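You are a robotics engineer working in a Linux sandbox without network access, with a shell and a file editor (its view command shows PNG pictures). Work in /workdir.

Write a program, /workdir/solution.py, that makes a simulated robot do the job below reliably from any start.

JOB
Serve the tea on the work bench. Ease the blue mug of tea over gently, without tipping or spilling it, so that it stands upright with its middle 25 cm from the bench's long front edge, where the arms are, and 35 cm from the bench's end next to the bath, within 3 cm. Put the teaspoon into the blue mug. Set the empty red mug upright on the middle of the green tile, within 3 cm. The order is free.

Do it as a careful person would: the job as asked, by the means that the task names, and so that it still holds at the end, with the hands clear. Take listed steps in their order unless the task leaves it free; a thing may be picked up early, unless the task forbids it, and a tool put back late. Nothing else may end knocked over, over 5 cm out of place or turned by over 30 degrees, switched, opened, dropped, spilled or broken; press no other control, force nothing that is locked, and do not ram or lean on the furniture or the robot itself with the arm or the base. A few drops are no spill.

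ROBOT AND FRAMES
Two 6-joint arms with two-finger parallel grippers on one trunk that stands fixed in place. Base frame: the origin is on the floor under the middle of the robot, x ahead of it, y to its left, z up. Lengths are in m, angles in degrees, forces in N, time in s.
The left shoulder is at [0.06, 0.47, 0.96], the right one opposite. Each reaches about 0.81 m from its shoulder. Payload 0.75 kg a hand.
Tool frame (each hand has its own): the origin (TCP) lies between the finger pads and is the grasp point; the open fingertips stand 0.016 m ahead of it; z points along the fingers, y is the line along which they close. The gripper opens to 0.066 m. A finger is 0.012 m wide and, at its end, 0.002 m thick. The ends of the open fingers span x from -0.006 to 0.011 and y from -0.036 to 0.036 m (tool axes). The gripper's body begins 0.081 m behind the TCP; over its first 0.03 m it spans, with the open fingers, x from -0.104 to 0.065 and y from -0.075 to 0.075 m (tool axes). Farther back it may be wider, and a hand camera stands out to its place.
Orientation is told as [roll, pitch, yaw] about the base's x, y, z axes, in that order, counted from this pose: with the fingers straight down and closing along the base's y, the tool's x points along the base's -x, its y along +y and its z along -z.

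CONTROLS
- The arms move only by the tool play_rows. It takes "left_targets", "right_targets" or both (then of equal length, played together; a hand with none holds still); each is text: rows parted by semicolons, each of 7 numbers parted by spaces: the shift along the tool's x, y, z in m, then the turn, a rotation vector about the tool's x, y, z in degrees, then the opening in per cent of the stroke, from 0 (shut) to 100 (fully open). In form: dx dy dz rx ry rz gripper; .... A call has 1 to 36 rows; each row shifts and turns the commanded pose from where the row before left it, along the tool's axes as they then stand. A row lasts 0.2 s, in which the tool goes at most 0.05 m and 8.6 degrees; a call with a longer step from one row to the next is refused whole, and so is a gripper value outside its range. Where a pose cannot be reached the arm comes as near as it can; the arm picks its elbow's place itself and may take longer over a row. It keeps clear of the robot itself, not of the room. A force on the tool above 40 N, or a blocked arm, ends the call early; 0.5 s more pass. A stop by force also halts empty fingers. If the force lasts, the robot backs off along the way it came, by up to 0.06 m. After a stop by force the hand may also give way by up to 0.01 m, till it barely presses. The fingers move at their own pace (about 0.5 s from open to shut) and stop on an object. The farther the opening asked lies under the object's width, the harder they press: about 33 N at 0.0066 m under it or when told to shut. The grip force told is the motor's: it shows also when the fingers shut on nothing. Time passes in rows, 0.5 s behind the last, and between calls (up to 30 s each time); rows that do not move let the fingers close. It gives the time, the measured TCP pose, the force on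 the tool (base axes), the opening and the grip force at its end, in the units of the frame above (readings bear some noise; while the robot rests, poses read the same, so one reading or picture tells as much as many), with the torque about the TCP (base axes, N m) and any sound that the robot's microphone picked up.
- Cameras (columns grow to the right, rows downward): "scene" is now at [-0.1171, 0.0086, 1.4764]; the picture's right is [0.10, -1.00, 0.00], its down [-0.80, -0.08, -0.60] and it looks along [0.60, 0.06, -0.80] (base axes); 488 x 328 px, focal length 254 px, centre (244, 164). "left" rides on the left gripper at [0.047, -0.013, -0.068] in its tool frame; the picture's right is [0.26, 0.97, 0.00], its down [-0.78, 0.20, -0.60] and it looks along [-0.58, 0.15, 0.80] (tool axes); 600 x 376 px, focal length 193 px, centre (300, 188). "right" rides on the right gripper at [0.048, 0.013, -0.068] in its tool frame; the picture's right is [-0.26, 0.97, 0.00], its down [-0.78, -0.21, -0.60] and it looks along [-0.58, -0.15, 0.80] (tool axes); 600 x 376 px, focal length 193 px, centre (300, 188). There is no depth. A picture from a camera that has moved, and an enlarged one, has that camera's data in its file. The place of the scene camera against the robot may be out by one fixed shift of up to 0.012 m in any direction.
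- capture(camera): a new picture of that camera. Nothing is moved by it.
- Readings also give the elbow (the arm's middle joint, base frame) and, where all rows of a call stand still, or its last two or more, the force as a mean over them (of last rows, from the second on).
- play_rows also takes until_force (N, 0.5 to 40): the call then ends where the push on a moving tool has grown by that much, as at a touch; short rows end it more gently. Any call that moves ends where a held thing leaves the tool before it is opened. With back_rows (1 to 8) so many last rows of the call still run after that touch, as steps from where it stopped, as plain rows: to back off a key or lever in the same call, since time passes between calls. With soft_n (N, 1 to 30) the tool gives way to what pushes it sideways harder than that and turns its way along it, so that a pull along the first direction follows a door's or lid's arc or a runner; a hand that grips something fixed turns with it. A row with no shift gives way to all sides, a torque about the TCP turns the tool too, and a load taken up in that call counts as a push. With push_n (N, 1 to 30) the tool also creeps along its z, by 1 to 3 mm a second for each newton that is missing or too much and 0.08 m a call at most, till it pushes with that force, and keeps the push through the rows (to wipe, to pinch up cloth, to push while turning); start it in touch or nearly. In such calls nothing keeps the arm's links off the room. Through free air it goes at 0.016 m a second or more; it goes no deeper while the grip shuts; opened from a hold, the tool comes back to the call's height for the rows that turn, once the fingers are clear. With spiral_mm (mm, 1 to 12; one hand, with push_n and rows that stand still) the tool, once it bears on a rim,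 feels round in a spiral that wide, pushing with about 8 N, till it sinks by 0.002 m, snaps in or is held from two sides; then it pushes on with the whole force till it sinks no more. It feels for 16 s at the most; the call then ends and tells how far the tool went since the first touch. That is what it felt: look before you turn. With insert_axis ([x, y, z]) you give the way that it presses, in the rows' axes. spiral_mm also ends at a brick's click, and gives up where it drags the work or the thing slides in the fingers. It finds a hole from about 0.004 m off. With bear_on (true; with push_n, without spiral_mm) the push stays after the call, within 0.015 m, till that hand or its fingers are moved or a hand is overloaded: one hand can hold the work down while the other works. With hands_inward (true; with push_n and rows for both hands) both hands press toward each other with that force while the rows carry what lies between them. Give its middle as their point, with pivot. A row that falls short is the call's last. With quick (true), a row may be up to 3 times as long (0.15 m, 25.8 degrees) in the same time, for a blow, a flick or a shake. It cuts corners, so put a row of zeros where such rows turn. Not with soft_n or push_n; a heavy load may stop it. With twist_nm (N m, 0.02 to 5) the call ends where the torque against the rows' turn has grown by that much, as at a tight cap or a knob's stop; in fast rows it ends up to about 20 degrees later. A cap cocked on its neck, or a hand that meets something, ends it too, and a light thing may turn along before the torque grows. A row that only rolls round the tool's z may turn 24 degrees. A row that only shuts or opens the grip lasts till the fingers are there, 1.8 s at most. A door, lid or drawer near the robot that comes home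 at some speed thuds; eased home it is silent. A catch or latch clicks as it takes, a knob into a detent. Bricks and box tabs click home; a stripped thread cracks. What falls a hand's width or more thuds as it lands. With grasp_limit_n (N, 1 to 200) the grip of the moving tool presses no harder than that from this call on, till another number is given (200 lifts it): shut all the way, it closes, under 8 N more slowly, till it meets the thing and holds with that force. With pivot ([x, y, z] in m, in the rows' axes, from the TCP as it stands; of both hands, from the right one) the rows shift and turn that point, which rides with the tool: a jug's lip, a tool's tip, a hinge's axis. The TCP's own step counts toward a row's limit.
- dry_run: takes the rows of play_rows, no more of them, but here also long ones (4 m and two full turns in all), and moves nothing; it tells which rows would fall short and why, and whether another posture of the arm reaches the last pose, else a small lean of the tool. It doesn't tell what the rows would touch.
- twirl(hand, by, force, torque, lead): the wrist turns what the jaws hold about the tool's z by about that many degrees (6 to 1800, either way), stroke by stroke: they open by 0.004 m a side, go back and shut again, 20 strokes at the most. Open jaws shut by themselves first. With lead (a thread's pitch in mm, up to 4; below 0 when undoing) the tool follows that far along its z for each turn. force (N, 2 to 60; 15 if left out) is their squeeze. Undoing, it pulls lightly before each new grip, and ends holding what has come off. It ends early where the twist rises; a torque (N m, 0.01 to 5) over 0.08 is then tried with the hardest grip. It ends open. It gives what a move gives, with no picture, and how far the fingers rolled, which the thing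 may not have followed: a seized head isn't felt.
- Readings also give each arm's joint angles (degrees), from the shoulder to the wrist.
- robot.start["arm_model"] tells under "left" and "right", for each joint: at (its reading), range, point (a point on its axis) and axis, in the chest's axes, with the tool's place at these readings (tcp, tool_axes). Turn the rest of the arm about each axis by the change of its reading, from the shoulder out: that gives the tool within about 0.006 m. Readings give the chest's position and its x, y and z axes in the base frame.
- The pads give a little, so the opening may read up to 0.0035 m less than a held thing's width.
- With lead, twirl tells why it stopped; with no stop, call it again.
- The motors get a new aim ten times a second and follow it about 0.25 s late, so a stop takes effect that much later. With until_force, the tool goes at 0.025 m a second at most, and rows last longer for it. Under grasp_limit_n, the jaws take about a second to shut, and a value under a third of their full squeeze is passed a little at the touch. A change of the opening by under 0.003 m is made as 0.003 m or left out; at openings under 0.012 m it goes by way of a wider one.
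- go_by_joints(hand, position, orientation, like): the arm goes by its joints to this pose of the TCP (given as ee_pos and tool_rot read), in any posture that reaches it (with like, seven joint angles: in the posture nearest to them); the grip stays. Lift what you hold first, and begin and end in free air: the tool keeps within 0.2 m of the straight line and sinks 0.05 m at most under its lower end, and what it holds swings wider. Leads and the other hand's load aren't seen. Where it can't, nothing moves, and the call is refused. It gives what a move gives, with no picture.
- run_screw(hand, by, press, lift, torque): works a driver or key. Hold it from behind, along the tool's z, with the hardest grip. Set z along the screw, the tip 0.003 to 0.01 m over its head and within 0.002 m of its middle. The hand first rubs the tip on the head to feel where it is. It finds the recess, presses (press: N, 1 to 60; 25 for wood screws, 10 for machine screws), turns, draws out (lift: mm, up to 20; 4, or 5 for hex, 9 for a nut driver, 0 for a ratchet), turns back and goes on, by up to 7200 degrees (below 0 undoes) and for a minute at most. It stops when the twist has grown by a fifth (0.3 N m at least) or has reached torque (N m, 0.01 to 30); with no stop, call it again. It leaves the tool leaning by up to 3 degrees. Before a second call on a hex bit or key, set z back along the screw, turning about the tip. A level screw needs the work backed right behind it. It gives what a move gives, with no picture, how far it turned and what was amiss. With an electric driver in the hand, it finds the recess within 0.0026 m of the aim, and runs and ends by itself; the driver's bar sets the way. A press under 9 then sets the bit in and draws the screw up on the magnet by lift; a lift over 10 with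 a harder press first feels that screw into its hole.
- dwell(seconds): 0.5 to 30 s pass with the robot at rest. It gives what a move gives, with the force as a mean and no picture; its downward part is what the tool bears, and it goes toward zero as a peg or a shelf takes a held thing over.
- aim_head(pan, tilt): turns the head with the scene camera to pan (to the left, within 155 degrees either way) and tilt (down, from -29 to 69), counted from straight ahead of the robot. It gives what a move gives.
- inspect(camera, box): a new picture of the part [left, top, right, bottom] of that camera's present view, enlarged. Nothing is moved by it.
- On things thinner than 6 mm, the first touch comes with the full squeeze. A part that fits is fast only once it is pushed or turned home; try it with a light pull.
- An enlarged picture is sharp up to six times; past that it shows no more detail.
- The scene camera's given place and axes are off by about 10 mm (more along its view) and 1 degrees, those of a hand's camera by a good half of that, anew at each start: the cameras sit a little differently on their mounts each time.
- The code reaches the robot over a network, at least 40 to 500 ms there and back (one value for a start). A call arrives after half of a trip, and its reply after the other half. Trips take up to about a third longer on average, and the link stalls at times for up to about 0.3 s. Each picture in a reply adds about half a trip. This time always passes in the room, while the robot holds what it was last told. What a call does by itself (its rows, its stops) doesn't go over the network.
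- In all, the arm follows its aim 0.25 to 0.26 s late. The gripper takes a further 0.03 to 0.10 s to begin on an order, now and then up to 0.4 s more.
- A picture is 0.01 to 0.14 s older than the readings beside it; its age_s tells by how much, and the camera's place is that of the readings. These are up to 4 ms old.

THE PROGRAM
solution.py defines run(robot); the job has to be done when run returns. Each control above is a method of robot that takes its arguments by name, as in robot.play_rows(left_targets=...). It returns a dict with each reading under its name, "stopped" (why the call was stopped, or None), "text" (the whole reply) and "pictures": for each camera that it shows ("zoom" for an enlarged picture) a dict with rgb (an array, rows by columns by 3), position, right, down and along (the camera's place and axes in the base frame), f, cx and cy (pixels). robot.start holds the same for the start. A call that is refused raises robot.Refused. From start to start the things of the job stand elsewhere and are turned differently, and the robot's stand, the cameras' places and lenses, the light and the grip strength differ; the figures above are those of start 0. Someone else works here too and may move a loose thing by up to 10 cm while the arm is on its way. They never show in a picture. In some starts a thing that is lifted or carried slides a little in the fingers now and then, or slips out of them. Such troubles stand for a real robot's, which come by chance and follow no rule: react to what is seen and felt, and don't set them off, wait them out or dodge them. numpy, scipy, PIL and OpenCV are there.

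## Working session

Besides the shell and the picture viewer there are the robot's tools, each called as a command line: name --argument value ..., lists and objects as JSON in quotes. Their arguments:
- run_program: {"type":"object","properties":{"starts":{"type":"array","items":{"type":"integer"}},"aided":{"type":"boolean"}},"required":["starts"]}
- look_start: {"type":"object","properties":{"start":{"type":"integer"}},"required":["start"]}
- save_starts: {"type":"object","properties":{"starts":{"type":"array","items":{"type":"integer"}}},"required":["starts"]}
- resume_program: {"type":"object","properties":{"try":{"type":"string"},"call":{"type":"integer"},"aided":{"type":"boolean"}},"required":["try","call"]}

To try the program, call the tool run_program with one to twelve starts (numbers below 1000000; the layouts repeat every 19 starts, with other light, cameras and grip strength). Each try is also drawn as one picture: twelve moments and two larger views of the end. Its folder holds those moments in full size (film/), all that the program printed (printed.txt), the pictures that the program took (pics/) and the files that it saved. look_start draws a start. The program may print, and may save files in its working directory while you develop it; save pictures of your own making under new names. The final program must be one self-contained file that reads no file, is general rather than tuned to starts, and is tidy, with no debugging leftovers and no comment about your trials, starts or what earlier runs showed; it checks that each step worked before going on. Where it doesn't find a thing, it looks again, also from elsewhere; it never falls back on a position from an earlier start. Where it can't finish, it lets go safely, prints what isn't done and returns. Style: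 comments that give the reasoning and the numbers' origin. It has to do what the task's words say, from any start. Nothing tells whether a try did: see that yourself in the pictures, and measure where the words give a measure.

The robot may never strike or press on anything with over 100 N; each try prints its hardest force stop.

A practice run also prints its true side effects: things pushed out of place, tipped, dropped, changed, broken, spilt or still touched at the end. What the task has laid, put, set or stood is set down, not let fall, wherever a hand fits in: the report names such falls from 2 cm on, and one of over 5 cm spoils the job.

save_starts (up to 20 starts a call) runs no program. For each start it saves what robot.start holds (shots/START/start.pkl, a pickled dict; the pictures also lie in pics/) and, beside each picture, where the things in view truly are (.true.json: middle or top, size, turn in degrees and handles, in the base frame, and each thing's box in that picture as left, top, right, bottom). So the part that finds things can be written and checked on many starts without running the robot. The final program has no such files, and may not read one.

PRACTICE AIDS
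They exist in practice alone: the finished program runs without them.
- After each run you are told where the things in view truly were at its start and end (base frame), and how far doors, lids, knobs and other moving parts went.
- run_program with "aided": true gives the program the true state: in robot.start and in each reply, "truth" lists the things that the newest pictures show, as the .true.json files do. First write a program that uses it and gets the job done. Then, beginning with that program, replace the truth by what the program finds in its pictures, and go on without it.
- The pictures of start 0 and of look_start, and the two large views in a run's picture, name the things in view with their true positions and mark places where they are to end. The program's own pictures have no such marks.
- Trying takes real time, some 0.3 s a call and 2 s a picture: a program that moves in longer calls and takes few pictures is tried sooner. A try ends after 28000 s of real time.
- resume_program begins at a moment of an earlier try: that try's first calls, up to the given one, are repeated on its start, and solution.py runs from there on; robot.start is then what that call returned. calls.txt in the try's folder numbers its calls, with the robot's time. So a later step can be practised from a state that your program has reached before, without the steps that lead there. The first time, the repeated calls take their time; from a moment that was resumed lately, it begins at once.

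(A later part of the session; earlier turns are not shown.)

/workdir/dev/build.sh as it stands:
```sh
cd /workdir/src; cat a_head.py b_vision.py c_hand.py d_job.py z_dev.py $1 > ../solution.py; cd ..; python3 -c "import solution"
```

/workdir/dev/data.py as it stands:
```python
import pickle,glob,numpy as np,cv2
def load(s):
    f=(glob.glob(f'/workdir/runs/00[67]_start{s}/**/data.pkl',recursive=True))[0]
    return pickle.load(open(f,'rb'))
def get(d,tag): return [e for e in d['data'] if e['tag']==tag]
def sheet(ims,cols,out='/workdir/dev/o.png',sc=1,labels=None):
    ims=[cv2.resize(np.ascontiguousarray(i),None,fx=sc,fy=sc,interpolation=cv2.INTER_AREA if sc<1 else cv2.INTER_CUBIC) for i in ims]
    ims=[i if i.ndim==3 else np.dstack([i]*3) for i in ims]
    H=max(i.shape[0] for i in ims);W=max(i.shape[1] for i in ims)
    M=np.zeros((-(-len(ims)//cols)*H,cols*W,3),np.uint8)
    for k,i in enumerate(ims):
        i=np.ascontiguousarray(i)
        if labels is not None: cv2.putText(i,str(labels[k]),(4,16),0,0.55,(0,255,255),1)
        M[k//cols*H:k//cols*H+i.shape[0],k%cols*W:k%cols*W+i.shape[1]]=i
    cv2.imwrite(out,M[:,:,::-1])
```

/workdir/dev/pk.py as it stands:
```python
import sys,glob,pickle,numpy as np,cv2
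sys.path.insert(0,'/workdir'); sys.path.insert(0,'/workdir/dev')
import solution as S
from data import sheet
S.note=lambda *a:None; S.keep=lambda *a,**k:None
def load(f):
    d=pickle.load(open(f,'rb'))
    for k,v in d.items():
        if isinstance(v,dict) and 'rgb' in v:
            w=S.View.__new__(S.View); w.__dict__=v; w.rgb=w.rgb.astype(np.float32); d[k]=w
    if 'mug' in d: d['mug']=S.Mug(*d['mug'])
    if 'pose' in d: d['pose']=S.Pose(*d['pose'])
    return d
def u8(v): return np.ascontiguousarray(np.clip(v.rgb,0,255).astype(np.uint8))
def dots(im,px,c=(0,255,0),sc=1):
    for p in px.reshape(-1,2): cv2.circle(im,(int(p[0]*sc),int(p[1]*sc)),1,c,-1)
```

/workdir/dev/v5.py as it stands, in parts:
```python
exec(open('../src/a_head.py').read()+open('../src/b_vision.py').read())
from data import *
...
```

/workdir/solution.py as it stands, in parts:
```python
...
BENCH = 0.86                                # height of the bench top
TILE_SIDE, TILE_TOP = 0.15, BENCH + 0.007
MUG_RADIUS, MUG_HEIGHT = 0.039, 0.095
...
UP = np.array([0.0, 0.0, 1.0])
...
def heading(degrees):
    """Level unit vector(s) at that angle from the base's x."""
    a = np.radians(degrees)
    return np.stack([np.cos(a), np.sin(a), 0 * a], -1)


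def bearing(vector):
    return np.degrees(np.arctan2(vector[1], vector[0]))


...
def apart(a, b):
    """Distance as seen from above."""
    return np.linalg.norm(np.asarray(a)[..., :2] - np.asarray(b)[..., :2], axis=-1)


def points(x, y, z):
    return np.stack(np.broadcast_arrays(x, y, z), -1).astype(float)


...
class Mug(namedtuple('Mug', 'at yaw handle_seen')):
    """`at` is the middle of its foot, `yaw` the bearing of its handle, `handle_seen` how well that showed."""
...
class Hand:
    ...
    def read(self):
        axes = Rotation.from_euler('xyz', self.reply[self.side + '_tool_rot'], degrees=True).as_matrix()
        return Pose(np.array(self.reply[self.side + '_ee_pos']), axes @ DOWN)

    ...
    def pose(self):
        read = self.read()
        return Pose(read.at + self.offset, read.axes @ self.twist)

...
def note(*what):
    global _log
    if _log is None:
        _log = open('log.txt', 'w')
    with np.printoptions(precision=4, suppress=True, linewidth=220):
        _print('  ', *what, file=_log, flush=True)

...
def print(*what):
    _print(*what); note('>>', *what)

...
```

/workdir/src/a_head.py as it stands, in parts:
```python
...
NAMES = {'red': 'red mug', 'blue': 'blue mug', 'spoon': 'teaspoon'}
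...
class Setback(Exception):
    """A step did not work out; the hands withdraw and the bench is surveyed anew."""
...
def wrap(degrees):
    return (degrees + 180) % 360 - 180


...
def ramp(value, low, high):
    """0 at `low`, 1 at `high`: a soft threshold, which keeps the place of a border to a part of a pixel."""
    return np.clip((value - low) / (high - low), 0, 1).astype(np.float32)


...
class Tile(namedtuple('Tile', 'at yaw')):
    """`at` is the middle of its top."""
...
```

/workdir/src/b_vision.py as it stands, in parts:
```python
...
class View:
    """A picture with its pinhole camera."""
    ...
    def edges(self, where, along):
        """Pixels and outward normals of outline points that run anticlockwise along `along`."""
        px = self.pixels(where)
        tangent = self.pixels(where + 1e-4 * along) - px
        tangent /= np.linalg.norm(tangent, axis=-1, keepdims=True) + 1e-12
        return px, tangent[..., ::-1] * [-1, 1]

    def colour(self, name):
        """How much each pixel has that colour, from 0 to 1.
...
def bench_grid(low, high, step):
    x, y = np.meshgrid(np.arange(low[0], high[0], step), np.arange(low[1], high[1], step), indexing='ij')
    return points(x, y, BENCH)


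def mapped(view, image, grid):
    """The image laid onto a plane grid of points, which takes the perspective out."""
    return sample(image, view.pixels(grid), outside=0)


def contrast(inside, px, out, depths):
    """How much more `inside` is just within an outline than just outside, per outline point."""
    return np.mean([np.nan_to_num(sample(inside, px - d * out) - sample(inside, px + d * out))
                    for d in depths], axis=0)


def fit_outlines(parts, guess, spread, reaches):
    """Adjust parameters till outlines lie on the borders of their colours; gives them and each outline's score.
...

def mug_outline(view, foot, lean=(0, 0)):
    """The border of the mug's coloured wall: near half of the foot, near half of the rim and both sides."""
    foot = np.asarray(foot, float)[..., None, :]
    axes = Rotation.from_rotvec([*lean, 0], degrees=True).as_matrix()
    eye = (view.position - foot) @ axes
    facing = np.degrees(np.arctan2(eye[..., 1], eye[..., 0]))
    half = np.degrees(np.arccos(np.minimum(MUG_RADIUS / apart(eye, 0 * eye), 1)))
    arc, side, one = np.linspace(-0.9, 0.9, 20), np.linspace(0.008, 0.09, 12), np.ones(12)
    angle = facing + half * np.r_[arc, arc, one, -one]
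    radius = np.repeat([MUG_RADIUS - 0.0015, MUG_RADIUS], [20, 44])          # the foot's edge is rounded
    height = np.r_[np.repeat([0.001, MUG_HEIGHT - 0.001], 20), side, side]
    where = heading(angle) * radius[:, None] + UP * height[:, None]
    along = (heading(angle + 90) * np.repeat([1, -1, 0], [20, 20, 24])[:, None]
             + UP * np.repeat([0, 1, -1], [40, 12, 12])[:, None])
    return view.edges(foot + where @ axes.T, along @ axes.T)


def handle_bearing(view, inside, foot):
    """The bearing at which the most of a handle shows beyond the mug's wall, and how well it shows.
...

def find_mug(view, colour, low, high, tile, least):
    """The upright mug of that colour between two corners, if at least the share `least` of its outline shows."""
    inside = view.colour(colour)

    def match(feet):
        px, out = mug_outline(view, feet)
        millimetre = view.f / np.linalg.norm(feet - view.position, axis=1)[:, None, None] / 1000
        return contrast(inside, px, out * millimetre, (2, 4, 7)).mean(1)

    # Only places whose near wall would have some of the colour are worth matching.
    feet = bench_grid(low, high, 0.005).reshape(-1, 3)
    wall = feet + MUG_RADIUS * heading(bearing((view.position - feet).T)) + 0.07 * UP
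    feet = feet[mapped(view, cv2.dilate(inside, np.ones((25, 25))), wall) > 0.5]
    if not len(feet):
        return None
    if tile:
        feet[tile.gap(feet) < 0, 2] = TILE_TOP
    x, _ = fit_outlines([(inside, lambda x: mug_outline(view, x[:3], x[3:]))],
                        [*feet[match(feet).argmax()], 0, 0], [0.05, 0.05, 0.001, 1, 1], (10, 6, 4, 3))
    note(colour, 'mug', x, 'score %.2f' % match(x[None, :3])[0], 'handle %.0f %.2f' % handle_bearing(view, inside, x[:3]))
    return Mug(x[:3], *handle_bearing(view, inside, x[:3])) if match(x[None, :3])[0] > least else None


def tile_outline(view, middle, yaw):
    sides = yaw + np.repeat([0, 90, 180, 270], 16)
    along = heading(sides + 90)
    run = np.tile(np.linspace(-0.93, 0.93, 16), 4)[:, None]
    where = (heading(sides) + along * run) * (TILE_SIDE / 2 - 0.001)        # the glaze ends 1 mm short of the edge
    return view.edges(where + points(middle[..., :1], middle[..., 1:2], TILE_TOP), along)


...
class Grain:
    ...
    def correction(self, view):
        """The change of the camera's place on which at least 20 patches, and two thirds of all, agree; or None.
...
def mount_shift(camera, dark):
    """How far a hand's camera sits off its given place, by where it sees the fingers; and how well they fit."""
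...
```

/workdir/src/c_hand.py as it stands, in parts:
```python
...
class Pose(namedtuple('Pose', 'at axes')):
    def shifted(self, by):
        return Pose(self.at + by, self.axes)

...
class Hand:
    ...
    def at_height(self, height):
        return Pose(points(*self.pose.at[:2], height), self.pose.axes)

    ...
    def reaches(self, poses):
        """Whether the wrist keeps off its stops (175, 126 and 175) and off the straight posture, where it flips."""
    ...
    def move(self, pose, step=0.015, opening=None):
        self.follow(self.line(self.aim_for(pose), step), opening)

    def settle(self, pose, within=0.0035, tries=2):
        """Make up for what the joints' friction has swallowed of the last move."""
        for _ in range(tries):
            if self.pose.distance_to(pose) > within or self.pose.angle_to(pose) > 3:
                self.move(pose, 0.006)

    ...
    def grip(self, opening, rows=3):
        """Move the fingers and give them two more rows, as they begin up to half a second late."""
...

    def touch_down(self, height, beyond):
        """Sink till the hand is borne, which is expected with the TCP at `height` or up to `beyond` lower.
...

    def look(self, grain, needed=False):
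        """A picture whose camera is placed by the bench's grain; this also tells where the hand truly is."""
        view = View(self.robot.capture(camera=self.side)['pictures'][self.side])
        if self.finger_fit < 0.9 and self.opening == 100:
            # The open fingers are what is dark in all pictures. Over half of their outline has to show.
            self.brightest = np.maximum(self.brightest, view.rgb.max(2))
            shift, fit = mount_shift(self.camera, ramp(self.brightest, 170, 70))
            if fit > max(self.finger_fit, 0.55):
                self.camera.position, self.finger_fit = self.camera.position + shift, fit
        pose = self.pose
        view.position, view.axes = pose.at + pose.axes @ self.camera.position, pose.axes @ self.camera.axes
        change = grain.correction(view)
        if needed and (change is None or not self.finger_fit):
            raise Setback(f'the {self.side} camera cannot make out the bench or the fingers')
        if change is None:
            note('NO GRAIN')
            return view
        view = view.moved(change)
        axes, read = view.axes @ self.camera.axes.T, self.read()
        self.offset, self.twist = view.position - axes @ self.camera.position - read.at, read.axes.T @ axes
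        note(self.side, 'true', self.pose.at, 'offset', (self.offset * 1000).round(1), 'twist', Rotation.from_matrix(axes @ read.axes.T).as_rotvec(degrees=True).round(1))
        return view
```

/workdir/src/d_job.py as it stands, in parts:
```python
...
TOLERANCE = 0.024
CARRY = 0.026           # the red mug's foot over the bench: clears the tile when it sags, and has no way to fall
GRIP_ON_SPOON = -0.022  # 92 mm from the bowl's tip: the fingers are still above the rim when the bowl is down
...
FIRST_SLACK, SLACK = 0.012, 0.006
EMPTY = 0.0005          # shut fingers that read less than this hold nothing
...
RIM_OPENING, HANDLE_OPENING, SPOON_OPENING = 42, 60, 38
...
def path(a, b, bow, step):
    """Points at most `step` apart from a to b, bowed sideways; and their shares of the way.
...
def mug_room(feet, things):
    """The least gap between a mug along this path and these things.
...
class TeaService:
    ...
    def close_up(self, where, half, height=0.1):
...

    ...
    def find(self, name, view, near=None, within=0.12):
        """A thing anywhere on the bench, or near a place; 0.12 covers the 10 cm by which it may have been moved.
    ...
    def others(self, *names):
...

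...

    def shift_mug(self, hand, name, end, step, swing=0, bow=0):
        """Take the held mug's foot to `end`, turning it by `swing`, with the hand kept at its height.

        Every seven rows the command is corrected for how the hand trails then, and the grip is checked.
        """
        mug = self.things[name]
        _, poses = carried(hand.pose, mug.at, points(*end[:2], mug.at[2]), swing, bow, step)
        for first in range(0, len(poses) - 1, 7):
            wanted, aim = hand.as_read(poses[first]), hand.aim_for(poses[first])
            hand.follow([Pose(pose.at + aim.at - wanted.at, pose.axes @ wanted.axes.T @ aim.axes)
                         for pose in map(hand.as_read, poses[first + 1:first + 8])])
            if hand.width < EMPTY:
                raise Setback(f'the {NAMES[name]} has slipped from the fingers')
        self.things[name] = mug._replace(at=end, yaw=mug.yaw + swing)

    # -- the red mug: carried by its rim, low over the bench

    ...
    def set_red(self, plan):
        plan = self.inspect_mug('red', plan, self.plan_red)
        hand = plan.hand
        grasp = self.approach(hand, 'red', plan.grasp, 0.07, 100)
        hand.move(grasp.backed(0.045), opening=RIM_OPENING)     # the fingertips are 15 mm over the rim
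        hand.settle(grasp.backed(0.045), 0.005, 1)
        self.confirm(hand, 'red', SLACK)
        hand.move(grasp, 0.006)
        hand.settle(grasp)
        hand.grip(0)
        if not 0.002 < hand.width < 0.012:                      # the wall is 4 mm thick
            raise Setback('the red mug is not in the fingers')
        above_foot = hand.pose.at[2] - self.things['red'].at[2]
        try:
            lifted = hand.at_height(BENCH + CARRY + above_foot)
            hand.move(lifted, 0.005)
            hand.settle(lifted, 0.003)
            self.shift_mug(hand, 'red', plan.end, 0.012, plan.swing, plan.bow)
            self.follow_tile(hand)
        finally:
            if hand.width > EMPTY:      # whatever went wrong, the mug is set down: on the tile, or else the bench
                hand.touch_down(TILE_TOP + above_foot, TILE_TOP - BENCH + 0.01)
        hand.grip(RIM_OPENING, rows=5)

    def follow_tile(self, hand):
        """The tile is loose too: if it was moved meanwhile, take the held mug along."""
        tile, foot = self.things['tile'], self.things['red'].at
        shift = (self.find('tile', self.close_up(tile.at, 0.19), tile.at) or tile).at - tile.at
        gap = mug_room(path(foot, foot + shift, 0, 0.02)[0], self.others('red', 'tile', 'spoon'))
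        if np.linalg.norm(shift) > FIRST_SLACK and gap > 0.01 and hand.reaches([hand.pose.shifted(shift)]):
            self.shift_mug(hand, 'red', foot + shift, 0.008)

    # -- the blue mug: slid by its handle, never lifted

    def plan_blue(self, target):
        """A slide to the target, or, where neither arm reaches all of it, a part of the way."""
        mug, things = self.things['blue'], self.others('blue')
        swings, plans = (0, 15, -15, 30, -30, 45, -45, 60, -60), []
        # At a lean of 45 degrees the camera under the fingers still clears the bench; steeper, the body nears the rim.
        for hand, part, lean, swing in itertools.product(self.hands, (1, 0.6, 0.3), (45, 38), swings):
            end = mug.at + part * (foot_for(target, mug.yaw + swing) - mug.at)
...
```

View /workdir/dev/o.png

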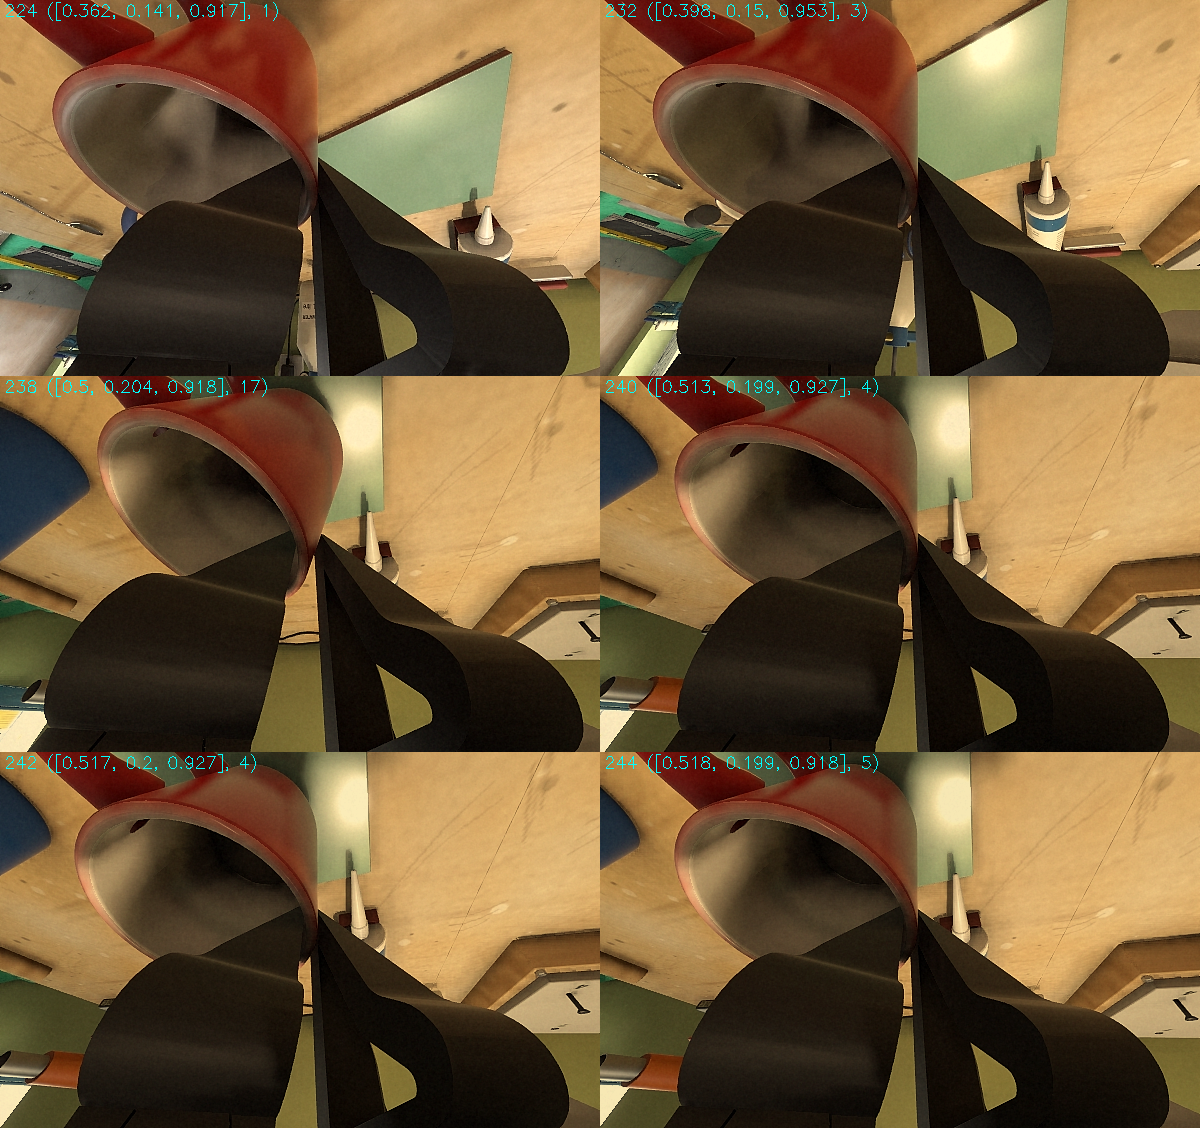

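```bash
cd /workdir; cp -r src src_v3; python3 - <<'EOF'
s=open('src/b_vision.py').read()
a=s.index("def mug_outline(view, foot, lean=(0, 0)):"); b=s.index("    facing = np.degrees")
s=s[:a]+'''def mug_axes(stance):
    """A stance is five numbers: the middle of a mug's foot, and its lean about the base's x and y."""
    return Rotation.from_rotvec(points(stance[..., 3], stance[..., 4], 0), degrees=True).as_matrix()


def mug_outline(view, stance):
    """The border of the mug's coloured wall: near half of the foot, near half of the rim and both sides."""
    foot, axes = stance[..., None, :3], mug_axes(stance)
    eye = (view.position - foot) @ axes
'''+s[b:]
s=s.replace("    return view.edges(foot + where @ axes.T, along @ axes.T)\n","    return view.edges(foot + where @ axes.swapaxes(-1, -2), along @ axes.swapaxes(-1, -2))\n")
a=s.index("def find_mug("); b=s.index("def tile_outline")
s=s[:a]+'''def resting(feet, tile):
    """The stances of a mug at these places: upright on the bench or on the tile, or leaning off the tile's edge."""
    gap = tile.gap(feet)
    slope = np.where((gap > 0) & (gap < MUG_RADIUS), (TILE_TOP - BENCH) / (MUG_RADIUS + gap), 0)
    away_x, away_y = ((tile.gap(feet + 0.001 * axis) - gap) / 0.001 for axis in np.eye(3)[:2])
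    height = np.where(gap > 0, BENCH + slope * MUG_RADIUS, TILE_TOP)
    return np.c_[feet[:, :2], height, np.degrees(-slope * away_y), np.degrees(slope * away_x)]


def fit_mug(view, colour, stances, spread):
    """The best of these stances, refined, and the share of its outline that shows.

    Seen from above, the glaze mirrors the tile and loses its colour. So where the green ends is a border too.
    """
    inside = view.colour(colour) - view.colour('green')

    def match(stances):
        px, out = mug_outline(view, stances)
        millimetre = view.f / np.linalg.norm(stances[:, :3] - view.position, axis=1)[:, None, None] / 1000
        return np.minimum(contrast(inside, px, out * millimetre, (2, 4, 7)), 1).mean(1)

    guess = stances[match(stances).argmax()]
    stance, _ = fit_outlines([(inside, partial(mug_outline, view))], guess, spread, (10, 6, 4, 3))
    note(colour, 'mug', stance, 'score %.2f' % match(stance[None])[0])
    return stance, match(stance[None])[0]


def find_mug(view, colour, low, high, tile, least):
    """The standing mug of that colour between two corners, if at least the share `least` of its outline shows."""
    # Only places whose near wall would have some of the colour are worth matching.
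    inside, feet = view.colour(colour), bench_grid(low, high, 0.005).reshape(-1, 3)
    wall = feet + MUG_RADIUS * heading(bearing((view.position - feet).T)) + 0.07 * UP
    feet = feet[mapped(view, cv2.dilate(inside, np.ones((25, 25))), wall) > 0.5]
    if not len(feet):
        return None
    stances = resting(feet, tile) if tile else np.c_[feet, 0 * feet[:, :2]]
    stance, share = fit_mug(view, colour, stances, [0.05, 0.05, 0.001, 1, 1])
    at = stance[:3] + MUG_HEIGHT * mug_axes(stance)[:, 2] * [1, 1, 0]
    return Mug(at, *handle_bearing(view, inside, at)) if share > least else None


def held_height(view, foot):
    """The height of the lowest point of the held red mug, whose foot would be at `foot` had it not slid; or None."""
    shifts = itertools.product((-0.004, 0, 0.004), (-0.004, 0, 0.004), np.arange(-0.033, 0.012, 0.003))
    stance, share = fit_mug(view, 'red', np.array([[*(foot + shift), 0, 0] for shift in shifts]), [0.01] * 3 + [3, 3])
    return (stance[2] - MUG_RADIUS * np.radians(np.hypot(*stance[3:])), share, stance)


'''+s[b:]
open('src/b_vision.py','w').write(s)
EOF
cp solution.py dev/old_solution.py; sh dev/build.sh; cd dev; cat > t_ih.py <<'EOF'
from pk import *
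ims=[];lab=[]
for f in sorted(glob.glob(f'../runs/{sys.argv[1]}/inhand*.pkl')):
    d=load(f); pose=d['pose']
    t=min(d['truth'],key=lambda t:S.apart(np.array(t['centre']),pose.at))
    y=pose.axes[:,1]; side=np.sign((np.array(t['centre'])-pose.at)@y)
    foot=pose.at+side*y*S.RIM_RADIUS-0.082*S.UP
    h,share,st=S.held_height(d['view'],foot)
    true=t['centre'][2]-0.0475-0.039*np.radians(t['tilt'])
    print(f[-7:-4],d['grip'],'w %.4f'%d['width'],'est %.3f true %.3f d %+.0f share %.2f'%(h,true,1000*(h-true),share),'tilt',t['tilt'],st[3:].round(1),((st[:3]-foot)*1000).round())
    im=u8(d['view']); dots(im,S.mug_outline(d['view'],st)[0]); ims.append(im); lab.append(f[-7:-4])
sheet(ims[int(sys.argv[2]):][:12],3,labels=lab[int(sys.argv[2]):][:12],sc=.7)
EOF
python3 t_ih.py 023_start12 56 | awk 'NR%3==0 || NR>60 && NR<72'
```

```text
028 0 w 0.0040 est 0.878 true 0.877 d +1 share 0.43 tilt 1 [-0.4  1.2] [-3.  2.  3.]
034 0 w 0.0040 est 0.906 true 0.903 d +3 share 0.54 tilt 3 [-2.4 -2.2] [ 1. -1.  3.]
040 0 w 0.0040 est 0.889 true 0.887 d +2 share 0.43 tilt 1 [-1.1 -0.2] [-2.  1.  3.]
046 0 w 0.0040 est 0.880 true 0.878 d +2 share 0.37 tilt 1 [-1.3 -0.7] [-2.  0.  3.]
076 1 w 0.0040 est 0.877 true 0.875 d +2 share 0.40 tilt 1 [0.3 0.3] [-4.  2.  5.]
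082 1 w 0.0040 est 0.874 true 0.871 d +2 share 0.43 tilt 2 [0.  0.9] [-4.  3.  6.]
088 1 w 0.0040 est 0.885 true 0.884 d +2 share 0.46 tilt 1 [-0.6  0.2] [-2.  2.  4.]
094 1 w 0.0040 est 0.881 true 0.880 d +1 share 0.44 tilt 1 [-1.1 -0.1] [-2.  2.  4.]
124 2 w 0.0043 est 0.875 true 0.871 d +3 share 0.51 tilt 3 [-0.3  1.9] [-4.  1.  7.]
130 2 w 0.0043 est 0.892 true 0.892 d -0 share 0.49 tilt 2 [-2.3  0.5] [-2. -1.  5.]
136 2 w 0.0043 est 0.889 true 0.888 d +1 share 0.53 tilt 2 [-1.8  0.3] [-2. -1.  5.]
142 2 w 0.0043 est 0.889 true 0.887 d +1 share 0.46 tilt 2 [-1.6  0.3] [-2. -1.  6.]
172 3 w 0.0043 est 0.869 true 0.867 d +2 share 0.47 tilt 2 [-1.8 -0.7] [-0. -2.  4.]
178 3 w 0.0043 est 0.883 true 0.882 d +1 share 0.48 tilt 2 [-1.6  0.1] [-1. -1.  4.]
184 3 w 0.0040 est 0.878 true 0.879 d -1 share 0.42 tilt 4 [-2.  -0.8] [ 4. -2. -3.]
190 3 w 0.0036 est 0.882 true 0.879 d +3 share 0.53 tilt 4 [-3.4 -3.4] [ 3. -2.  4.]
196 3 w 0.0036 est 0.863 true 0.865 d -3 share 0.37 tilt 6 [-3.3 -1.4] [ 4. -5. -5.]
226 4 w 0.0050 est 0.876 true 0.875 d +2 share 0.47 tilt 1 [ 0.4 -0.3] [-2.  3.  2.]
232 4 w 0.0050 est 0.906 true 0.903 d +2 share 0.56 tilt 3 [-1.8 -3.1] [ 2. -1.  3.]
238 4 w 0.0059 est 0.878 true 0.859 d +19 share 0.20 tilt 17 [ 2.  -1.4] [ 2.  8. -6.]
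240 4 w 0.0050 est 0.879 true 0.877 d +3 share 0.47 tilt 4 [-0.3 -4.7] [ 4. -0. -3.]
242 4 w 0.0050 est 0.879 true 0.877 d +2 share 0.45 tilt 4 [-0.3 -5. ] [ 4. -0. -3.]
244 4 w 0.0050 est 0.872 true 0.867 d +5 share 0.45 tilt 5 [-0.8 -5.3] [ 5. -1. -3.]
246 4 w 0.0050 est 0.869 true 0.865 d +3 share 0.46 tilt 3 [-1.3 -3.8] [ 3. -1. -2.]
273 5 w 0.0050 est 0.868 true 0.868 d +1 share 0.43 tilt 0 [-0.1 -1. ] [-1.  1.  3.]
275 5 w 0.0050 est 0.878 true 0.877 d +1 share 0.43 tilt 1 [0.6 0. ] [-2.  1.  2.]
277 5 w 0.0050 est 0.882 true 0.879 d +3 share 0.41 tilt 1 [-0.1 -0.1] [-2.  1.  3.]
279 5 w 0.0050 est 0.882 true 0.883 d -1 share 0.45 tilt 0 [ 0.9 -0.4] [-2.  1.  1.]
281 5 w 0.0050 est 0.877 true 0.875 d +2 share 0.43 tilt 1 [0.3 0. ] [-2.  1.  3.]
283 5 w 0.0050 est 0.876 true 0.874 d +3 share 0.46 tilt 1 [ 0.7 -0.3] [-2.  2.  4.]
285 5 w 0.0050 est 0.886 true 0.886 d +1 share 0.49 tilt 0 [ 0.1 -0.4] [-1.  2.  2.]
287 5 w 0.0050 est 0.887 true 0.887 d +0 share 0.53 tilt 0 [ 0.4 -0.5] [-1.  2.  2.]
293 5 w 0.0050 est 0.884 true 0.884 d +0 share 0.47 tilt 0 [-0.3 -0.1] [-1.  1.  2.]
```

View /workdir/dev/o.png

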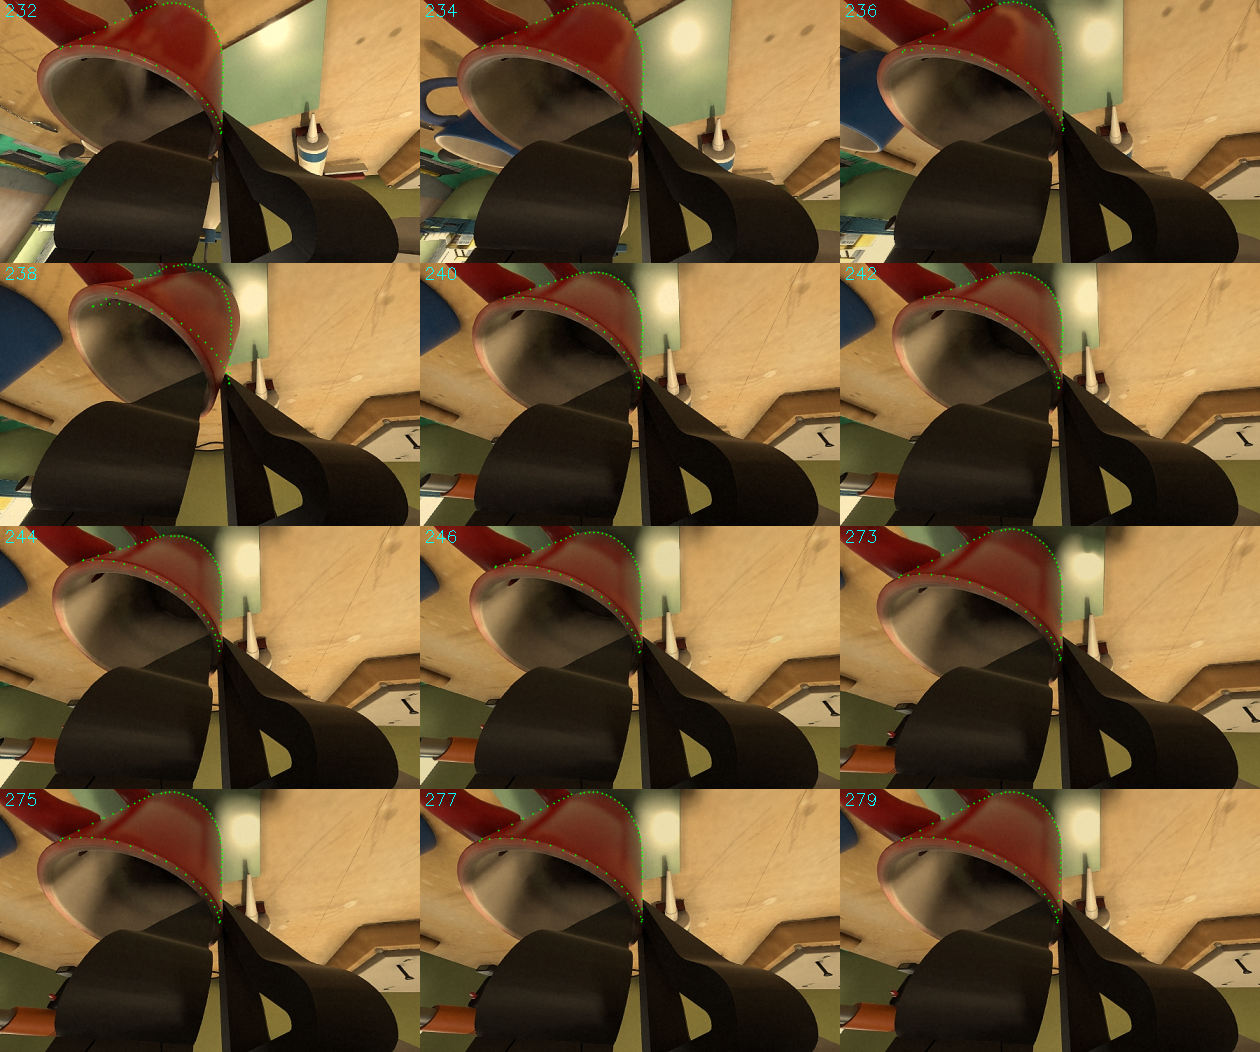

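```bash
cd /workdir; python3 - <<'EOF'
s=open('src/b_vision.py').read()
a=s.index("def held_height("); b=s.index("def tile_outline")
s=s[:a]+'''def held_height(view, pinch, foot):
    """The height of the lowest point of the held red mug, or None. Unless it has slipped, its foot is at `foot`.

    It can swing about the pinch, and slide down till its rim leaves the fingers, which reach 29 mm into it.
    """
    leans = np.arange(-24, 25, 6)
    stances = np.array(list(itertools.product([0], [0], np.arange(-0.03, 0.011, 0.004), leans, leans)))
    stances[:, :3] = pinch + (mug_axes(stances) @ (foot - pinch + stances[:, :3])[..., None])[..., 0]
    stance, share = fit_mug(view, 'red', stances, [0.01, 0.01, 0.01, 3, 3])
    return stance[2] - MUG_RADIUS * np.sin(np.radians(np.hypot(*stance[3:]))) if share > 0.15 else None


'''+s[b:]
open('src/b_vision.py','w').write(s)

s=open('src/c_hand.py').read()
a=s.index("    def look(self, grain, needed=False):"); b=s.index("        change = grain.correction(view)")
s=s[:a]+'''    def glance(self):
        """A picture whose camera is placed by where the hand is believed to be."""
        view = View(self.robot.capture(camera=self.side)['pictures'][self.side])
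        if self.finger_fit < 0.9 and self.opening == 100:
            # The open fingers are what is dark in all pictures. Over half of their outline has to show.
            self.brightest = np.maximum(self.brightest, view.rgb.max(2))
            shift, fit = mount_shift(self.camera, ramp(self.brightest, 170, 70))
            if fit > max(self.finger_fit, 0.55):
                self.camera.position, self.finger_fit = self.camera.position + shift, fit
        pose = self.pose
        view.position, view.axes = pose.at + pose.axes @ self.camera.position, pose.axes @ self.camera.axes
        return view

    def look(self, grain, needed=False):
        """A picture whose camera is placed by the bench's grain; this also tells where the hand truly is."""
        view = self.glance()
'''+s[b:]
open('src/c_hand.py','w').write(s)

s=open('src/d_job.py').read()
s=s.replace("CARRY = 0.026           # the red mug's foot over the bench: clears the tile when it sags, and has no way to fall",
            "CARRY = 0.032           # the red mug's foot over the bench: clears the tile when it sags, and has no way to fall")
s=s.replace('''    def shift_mug(self, hand, name, end, step, swing=0, bow=0):''','''    def shift_mug(self, hand, name, end, step, swing=0, bow=0, watch=None):''')
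s=s.replace('''                raise Setback(f'the {NAMES[name]} has slipped from the fingers')
        self.things[name]''','''                raise Setback(f'the {NAMES[name]} has slipped from the fingers')
            if watch:
                watch()
        self.things[name]''')
a=s.index("        above_foot = hand.pose.at[2] - self.things['red'].at[2]"); b=s.index("    # -- the blue mug: slid")
s=s[:a]+'''        to_foot = self.things['red'].at - hand.pose.at
        foot_in_hand, above_foot = to_foot @ hand.pose.axes, -to_foot[2]

        def watch():
            """The fingers can close again on a mug that has slipped down, and would then drag it into the tile."""
            nonlocal above_foot
            at, axes = hand.pose
            height = held_height(hand.glance(), at, at + axes @ foot_in_hand)
            note('held height', height)
            if height is not None:
                above_foot = at[2] - height
            if height is None or height < TILE_TOP + 0.004:
                raise Setback('the red mug has slipped in the fingers')

        # Seven rows of 5 mm between two looks are too short a way to tip a dragged mug over.
        carry = partial(self.shift_mug, hand, 'red', step=0.005, watch=watch)
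        try:
            lifted = hand.at_height(BENCH + CARRY + above_foot)
            hand.move(lifted, 0.005)
            hand.settle(lifted, 0.003)
            watch()
            carry(plan.end, swing=plan.swing, bow=plan.bow)
            self.follow_tile(hand, carry)
        finally:
            if hand.width > EMPTY:      # whatever went wrong, the mug is set down: on the tile, or else the bench
                hand.touch_down(TILE_TOP + above_foot, TILE_TOP - BENCH + 0.01)
        hand.grip(RIM_OPENING, rows=5)

    def follow_tile(self, hand, carry):
        """The tile is loose too: if it was moved meanwhile, take the held mug along."""
        tile, foot = self.things['tile'], self.things['red'].at
        shift = (self.find('tile', self.close_up(tile.at, 0.19), tile.at) or tile).at - tile.at
        gap = mug_room(path(foot, foot + shift, 0, 0.02)[0], self.others('red', 'tile', 'spoon'))
        if np.linalg.norm(shift) > FIRST_SLACK and gap > 0.01 and hand.reaches([hand.pose.shifted(shift)]):
            carry(foot + shift)

'''+s[b:]
open('src/d_job.py','w').write(s)
EOF
sh dev/build.sh; cd dev; cat > t_ih.py <<'EOF'
from pk import *
out=[]
S.note=lambda *a: out.append(a)
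E=[]
for f in sorted(glob.glob(f'../runs/{sys.argv[1]}/inhand*.pkl')):
    d=load(f); pose=d['pose']
    t=min(d['truth'],key=lambda t:S.apart(np.array(t['centre']),pose.at))
    y=pose.axes[:,1]; side=np.sign((np.array(t['centre'])-pose.at)@y)
    foot=pose.at+side*y*S.RIM_RADIUS-0.082*S.UP
    h=S.held_height(d['view'],pose.at,foot)
    true=t['centre'][2]-0.0475-0.039*np.radians(t['tilt'])
    sh=float(out[-1][-1][6:]); E.append((1000*(h-true),sh))
    if abs(h-true)>.005 or sh<.33 or t['tilt']>8: print(f[8:],'est %.3f true %.3f'%(h,true),'tilt',t['tilt'],out[-1][2][3:].round(1),sh)
E=np.array(E); print(len(E),E.mean(0),E.std(0),E.min(0),E.max(0))
EOF
python3 t_ih.py '023_*'
cat > t_reg.py <<'EOF'
from pk import *
import old_solution as O, re, multiprocessing as mp
def one(f):
    out=[]; S.note=O.note=lambda *a: out.append(a)
    log=open(f.rsplit('/',1)[0]+'/log.txt').read()
    x=[float(v) for v in re.findall(r'tile \[(.*?)\]',log)[1].split()]
    tile=S.Tile(S.points(x[0],x[1],S.TILE_TOP),x[2])
    d=load(f); v=d['view']; res=[]
    for name in (['red','blue'] if 'survey' in f else [f.split('_')[-2]]):
        if 'survey' in f: low,high=np.array([.2,-.5]),S.FAR_CORNER
        else: low,high=d['before'][0][:2]-.12,d['before'][0][:2]+.12
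        a=O.find_mug(v,name,low,high,tile,-1); sa=float(out[-1][3][6:]) if a else 0
        b=S.find_mug(v,name,low,high,tile,-1); sb=float(out[-1][3][6:]) if b else 0
        before=d.get('before',[None])[0]
        res.append((f[8:],name,'survey' in f,a and a.at,b and b.at,sa,sb,before,a and a.yaw,b and b.yaw,a and a.handle_seen))
    return res
fs=[f for p in sys.argv[1:] for k in ('confirm_red','confirm_blue','survey') for f in sorted(glob.glob(f'../runs/{p}/{k}_*.pkl'))]
with mp.Pool(8) as P: R=sum(P.map(one,fs),[])
pickle.dump(R,open('reg.pkl','wb'))
for name in ('red','blue'):
  for sv in (True,False):
    r=[x for x in R if x[1]==name and x[2]==sv and x[3] is not None and x[4] is not None and max(x[5],x[6])>.15]
    d=np.array([S.apart(x[3],x[4]) for x in r])*1000
    print(name,sv,len(r),'diff',np.percentile(d,[50,90,99,100]).round(1),'old',np.percentile([x[5] for x in r],[0,5,50]),'new',np.percentile([x[6] for x in r],[0,5,50]))
    for x,dd in zip(r,d):
        if dd>3.5 or x[6]<.25 or (x[10]>.15 and abs(S.wrap(x[8]-x[9]))>6): print('   ',x[0],'%.1f'%dd,x[5],x[6],x[3].round(3),x[4].round(3),x[7] is not None and x[7].round(3),x[8],x[9])
EOF
nproc; time OMP_NUM_THREADS=1 python3 t_reg.py '01[3-8]_*' '023_*'
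```

```text
023_start12/inhand_076.pkl est 0.882 true 0.875 tilt 1 [-6.5 -6.7] 0.38
023_start12/inhand_078.pkl est 0.892 true 0.884 tilt 1 [-7.2 -6.8] 0.38
023_start12/inhand_080.pkl est 0.885 true 0.880 tilt 1 [-2.7 -8. ] 0.32
023_start12/inhand_238.pkl est 0.874 true 0.859 tilt 17 [  5.5 -17. ] 0.34
023_start12/inhand_240.pkl est 0.897 true 0.877 tilt 4 [-13.2 -12.8] 0.38
023_start12/inhand_242.pkl est 0.895 true 0.877 tilt 4 [-12.9 -12.6] 0.36
023_start12/inhand_244.pkl est 0.877 true 0.867 tilt 5 [ -4.6 -17.1] 0.34
023_start12/inhand_246.pkl est 0.882 true 0.865 tilt 3 [-13.3 -13. ] 0.38
023_start3/inhand_024.pkl est 0.862 true 0.861 tilt 0 [-2.2 -4.5] 0.26
023_start3/inhand_026.pkl est 0.870 true 0.866 tilt 2 [-1.7 -5.3] 0.3
023_start3/inhand_028.pkl est 0.880 true 0.879 tilt 2 [ 0.9 -6. ] 0.29
023_start3/inhand_030.pkl est 0.885 true 0.886 tilt 2 [ 1.3 -7. ] 0.32
023_start3/inhand_036.pkl est 0.890 true 0.887 tilt 2 [ -1.  -10.3] 0.28
023_start3/inhand_038.pkl est 0.887 true 0.884 tilt 2 [ 3.  -4.2] 0.27
023_start3/inhand_040.pkl est 0.885 true 0.886 tilt 2 [ 3.2 -4.2] 0.19
023_start3/inhand_042.pkl est 0.873 true 0.873 tilt 3 [ 3.6 -4.5] 0.25
023_start3/inhand_044.pkl est 0.857 true 0.866 tilt 2 [ 3.4 -3.3] 0.16
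023_start3/inhand_132.pkl est 0.868 true 0.868 tilt 0 [ 1.  -1.3] 0.24
023_start3/inhand_134.pkl est 0.876 true 0.875 tilt 2 [ 4.  -3.5] 0.24
023_start3/inhand_136.pkl est 0.891 true 0.880 tilt 2 [-11.1  -9.1] 0.3
2
red True 190 diff [2.2 2.8 3.5 3.8] old [0.49   0.5505 0.71  ] new [0.65  0.68  0.835]
    017_start105/survey_046.pkl 3.6 0.73 0.86 [0.653 0.202 0.866] [0.65  0.202 0.867] False 16.0 16.0
    017_start105/survey_081.pkl 3.8 0.72 0.86 [0.653 0.202 0.866] [0.649 0.202 0.867] False 16.0 16.0
red False 216 diff [ 0.7  1.5 34.2 91.1] old [0.13   0.2175 0.45  ] new [0.25   0.3075 0.48  ]
    018_start3/confirm_red_044.pkl 7.6 0.21 0.53 [0.444 0.185 0.859] [0.438 0.189 0.865] [0.439 0.188 0.86 ] 172.0 172.0
    018_start3/confirm_red_059.pkl 7.2 0.21 0.54 [0.444 0.185 0.859] [0.438 0.188 0.865] [0.439 0.188 0.86 ] 172.0 172.0
    018_start3/confirm_red_204.pkl 9.1 0.23 0.51 [0.445 0.185 0.859] [0.437 0.189 0.866] [0.447 0.19  0.86 ] 172.0 172.0
    018_start3/confirm_red_208.pkl 38.6 0.15 0.34 [0.416 0.222 0.86 ] [0.437 0.189 0.865] [0.445 0.185 0.859] 156.0 172.0
    018_start3/confirm_red_219.pkl 6.4 0.19 0.49 [0.443 0.185 0.86 ] [0.438 0.188 0.865] [0.448 0.19  0.859] 172.0 172.0
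    018_start3/confirm_red_228.pkl 6.9 0.19 0.51 [0.444 0.185 0.859] [0.437 0.188 0.865] [0.447 0.19  0.86 ] 172.0 172.0
    023_start3/confirm_red_092.pkl 75.8 0.19 0.27 [0.505 0.251 0.867] [0.556 0.195 0.867] [0.558 0.194 0.867] -82.0 -168.0
    023_start3/confirm_red_107.pkl 91.1 0.17 0.25 [0.493 0.261 0.867] [0.556 0.195 0.867] [0.558 0.195 0.867] -70.0 -170.0
blue True 190 diff [2.3 3.2 3.8 3.8] old [0.57 0.61 0.67] new [0.4  0.43 0.5 ]
    014_start9/survey_027.pkl 3.5 0.67 0.44 [0.475 0.086 0.86 ] [0.472 0.087 0.86 ] False -172.0 -172.0
    014_start9/survey_061.pkl 3.6 0.67 0.46 [0.475 0.086 0.86 ] [0.472 0.087 0.86 ] False -172.0 -172.0
    015_start15/survey_010.pkl 3.7 0.73 0.4 [0.434 0.107 0.86 ] [0.43  0.108 0.86 ] False -170.0 -170.0
    015_start15/survey_044.pkl 3.5 0.73 0.45 [0.434 0.107 0.86 ] [0.43  0.108 0.86 ] False -170.0 -170.0
    016_start1/survey_141.pkl 3.5 0.67 0.51 [ 0.514 -0.147  0.86 ] [ 0.51  -0.146  0.86 ] False 166.0 166.0
    017_start104/survey_010.pkl 3.7 0.66 0.43 [0.51  0.084 0.86 ] [0.507 0.086 0.86 ] False -172.0 -172.0
    017_start110/survey_010.pkl 3.8 0.75 0.41 [0.453 0.109 0.86 ] [0.45 0.11 0.86] False -170.0 -170.0
    017_start110/survey_027.pkl 3.8 0.74 0.4 [0.453 0.109 0.86 ] [0.45 0.11 0.86] False -170.0 -170.0
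    017_start110/survey_061.pkl 3.8 0.75 0.46 [0.453 0.109 0.86 ] [0.45 0.11 0.86] False -170.0 -170.0
blue False 135 diff [1.7 2.6 3.9 4.2] old [0.34 0.4  0.79] new [0.16  0.247 0.58 ]
    013_start4/confirm_blue_103.pkl 3.0 0.34 0.21 [0.365 0.128 0.86 ] [0.363 0.129 0.86 ] [0.363 0.13  0.86 ] 162.0 162.0
    014_start9/confirm_blue_066.pkl 2.4 0.39 0.24 [0.473 0.084 0.86 ] [0.472 0.085 0.86 ] [0.471 0.089 0.859] -180.0 -180.0
    015_start15/confirm_blue_080.pkl 4.2 0.35 0.16 [0.432 0.103 0.86 ] [0.431 0.107 0.86 ] [0.434 0.107 0.86 ] 178.0 -178.0
    017_start100/confirm_blue_083.pkl 3.0 0.37 0.23 [0.454 0.11  0.86 ] [0.453 0.113 0.86 ] [0.457 0.112 0.86 ] 178.0 -180.0
    017_start104/confirm_blue_046.pkl 2.4 0.4 0.24 [0.507 0.083 0.86 ] [0.506 0.085 0.86 ] [0.51  0.085 0.86 ] -180.0 -178.0
    017_start110/confirm_blue_099.pkl 4.2 0.42 0.22 [0.45  0.104 0.86 ] [0.45  0.108 0.86 ] [0.453 0.108 0.86 ] 176.0 -180.0
    018_start10/confirm_blue_051.pkl 2.3 0.4 0.24 [0.465 0.122 0.86 ] [0.464 0.125 0.86 ] [0.466 0.126 0.86 ] -180.0 -178.0Traceback (most recent call last):
  File "/workdir/dev/t_ih.py", line 12, in <module>
    sh=float(out[-1][-1][6:]); E.append((1000*(h-true),sh))
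                                               ~^~~~~
TypeError: unsupported operand type(s) for -: 'NoneType' and 'float'

real	0m52.534s
user	1m36.244s
sys	0m6.693s
```

```bash
cd /workdir/dev; cat > t_c3.py <<'EOF'
from pk import *
ims=[];lab=[]
for f in sys.argv[1:]:
    d=load('../runs/'+f); v=d['view']
    ims+= [u8(v), cv2.cvtColor(((v.colour('red')-v.colour('green'))*127+128).astype(np.uint8),cv2.COLOR_GRAY2RGB)]; lab+=[f[-20:],'']
sheet(ims,2,labels=lab,sc=1)
EOF
python3 t_c3.py 023_start3/inhand_024.pkl 023_start3/inhand_044.pkl 023_start12/inhand_240.pkl
```

```text
(no output)
```

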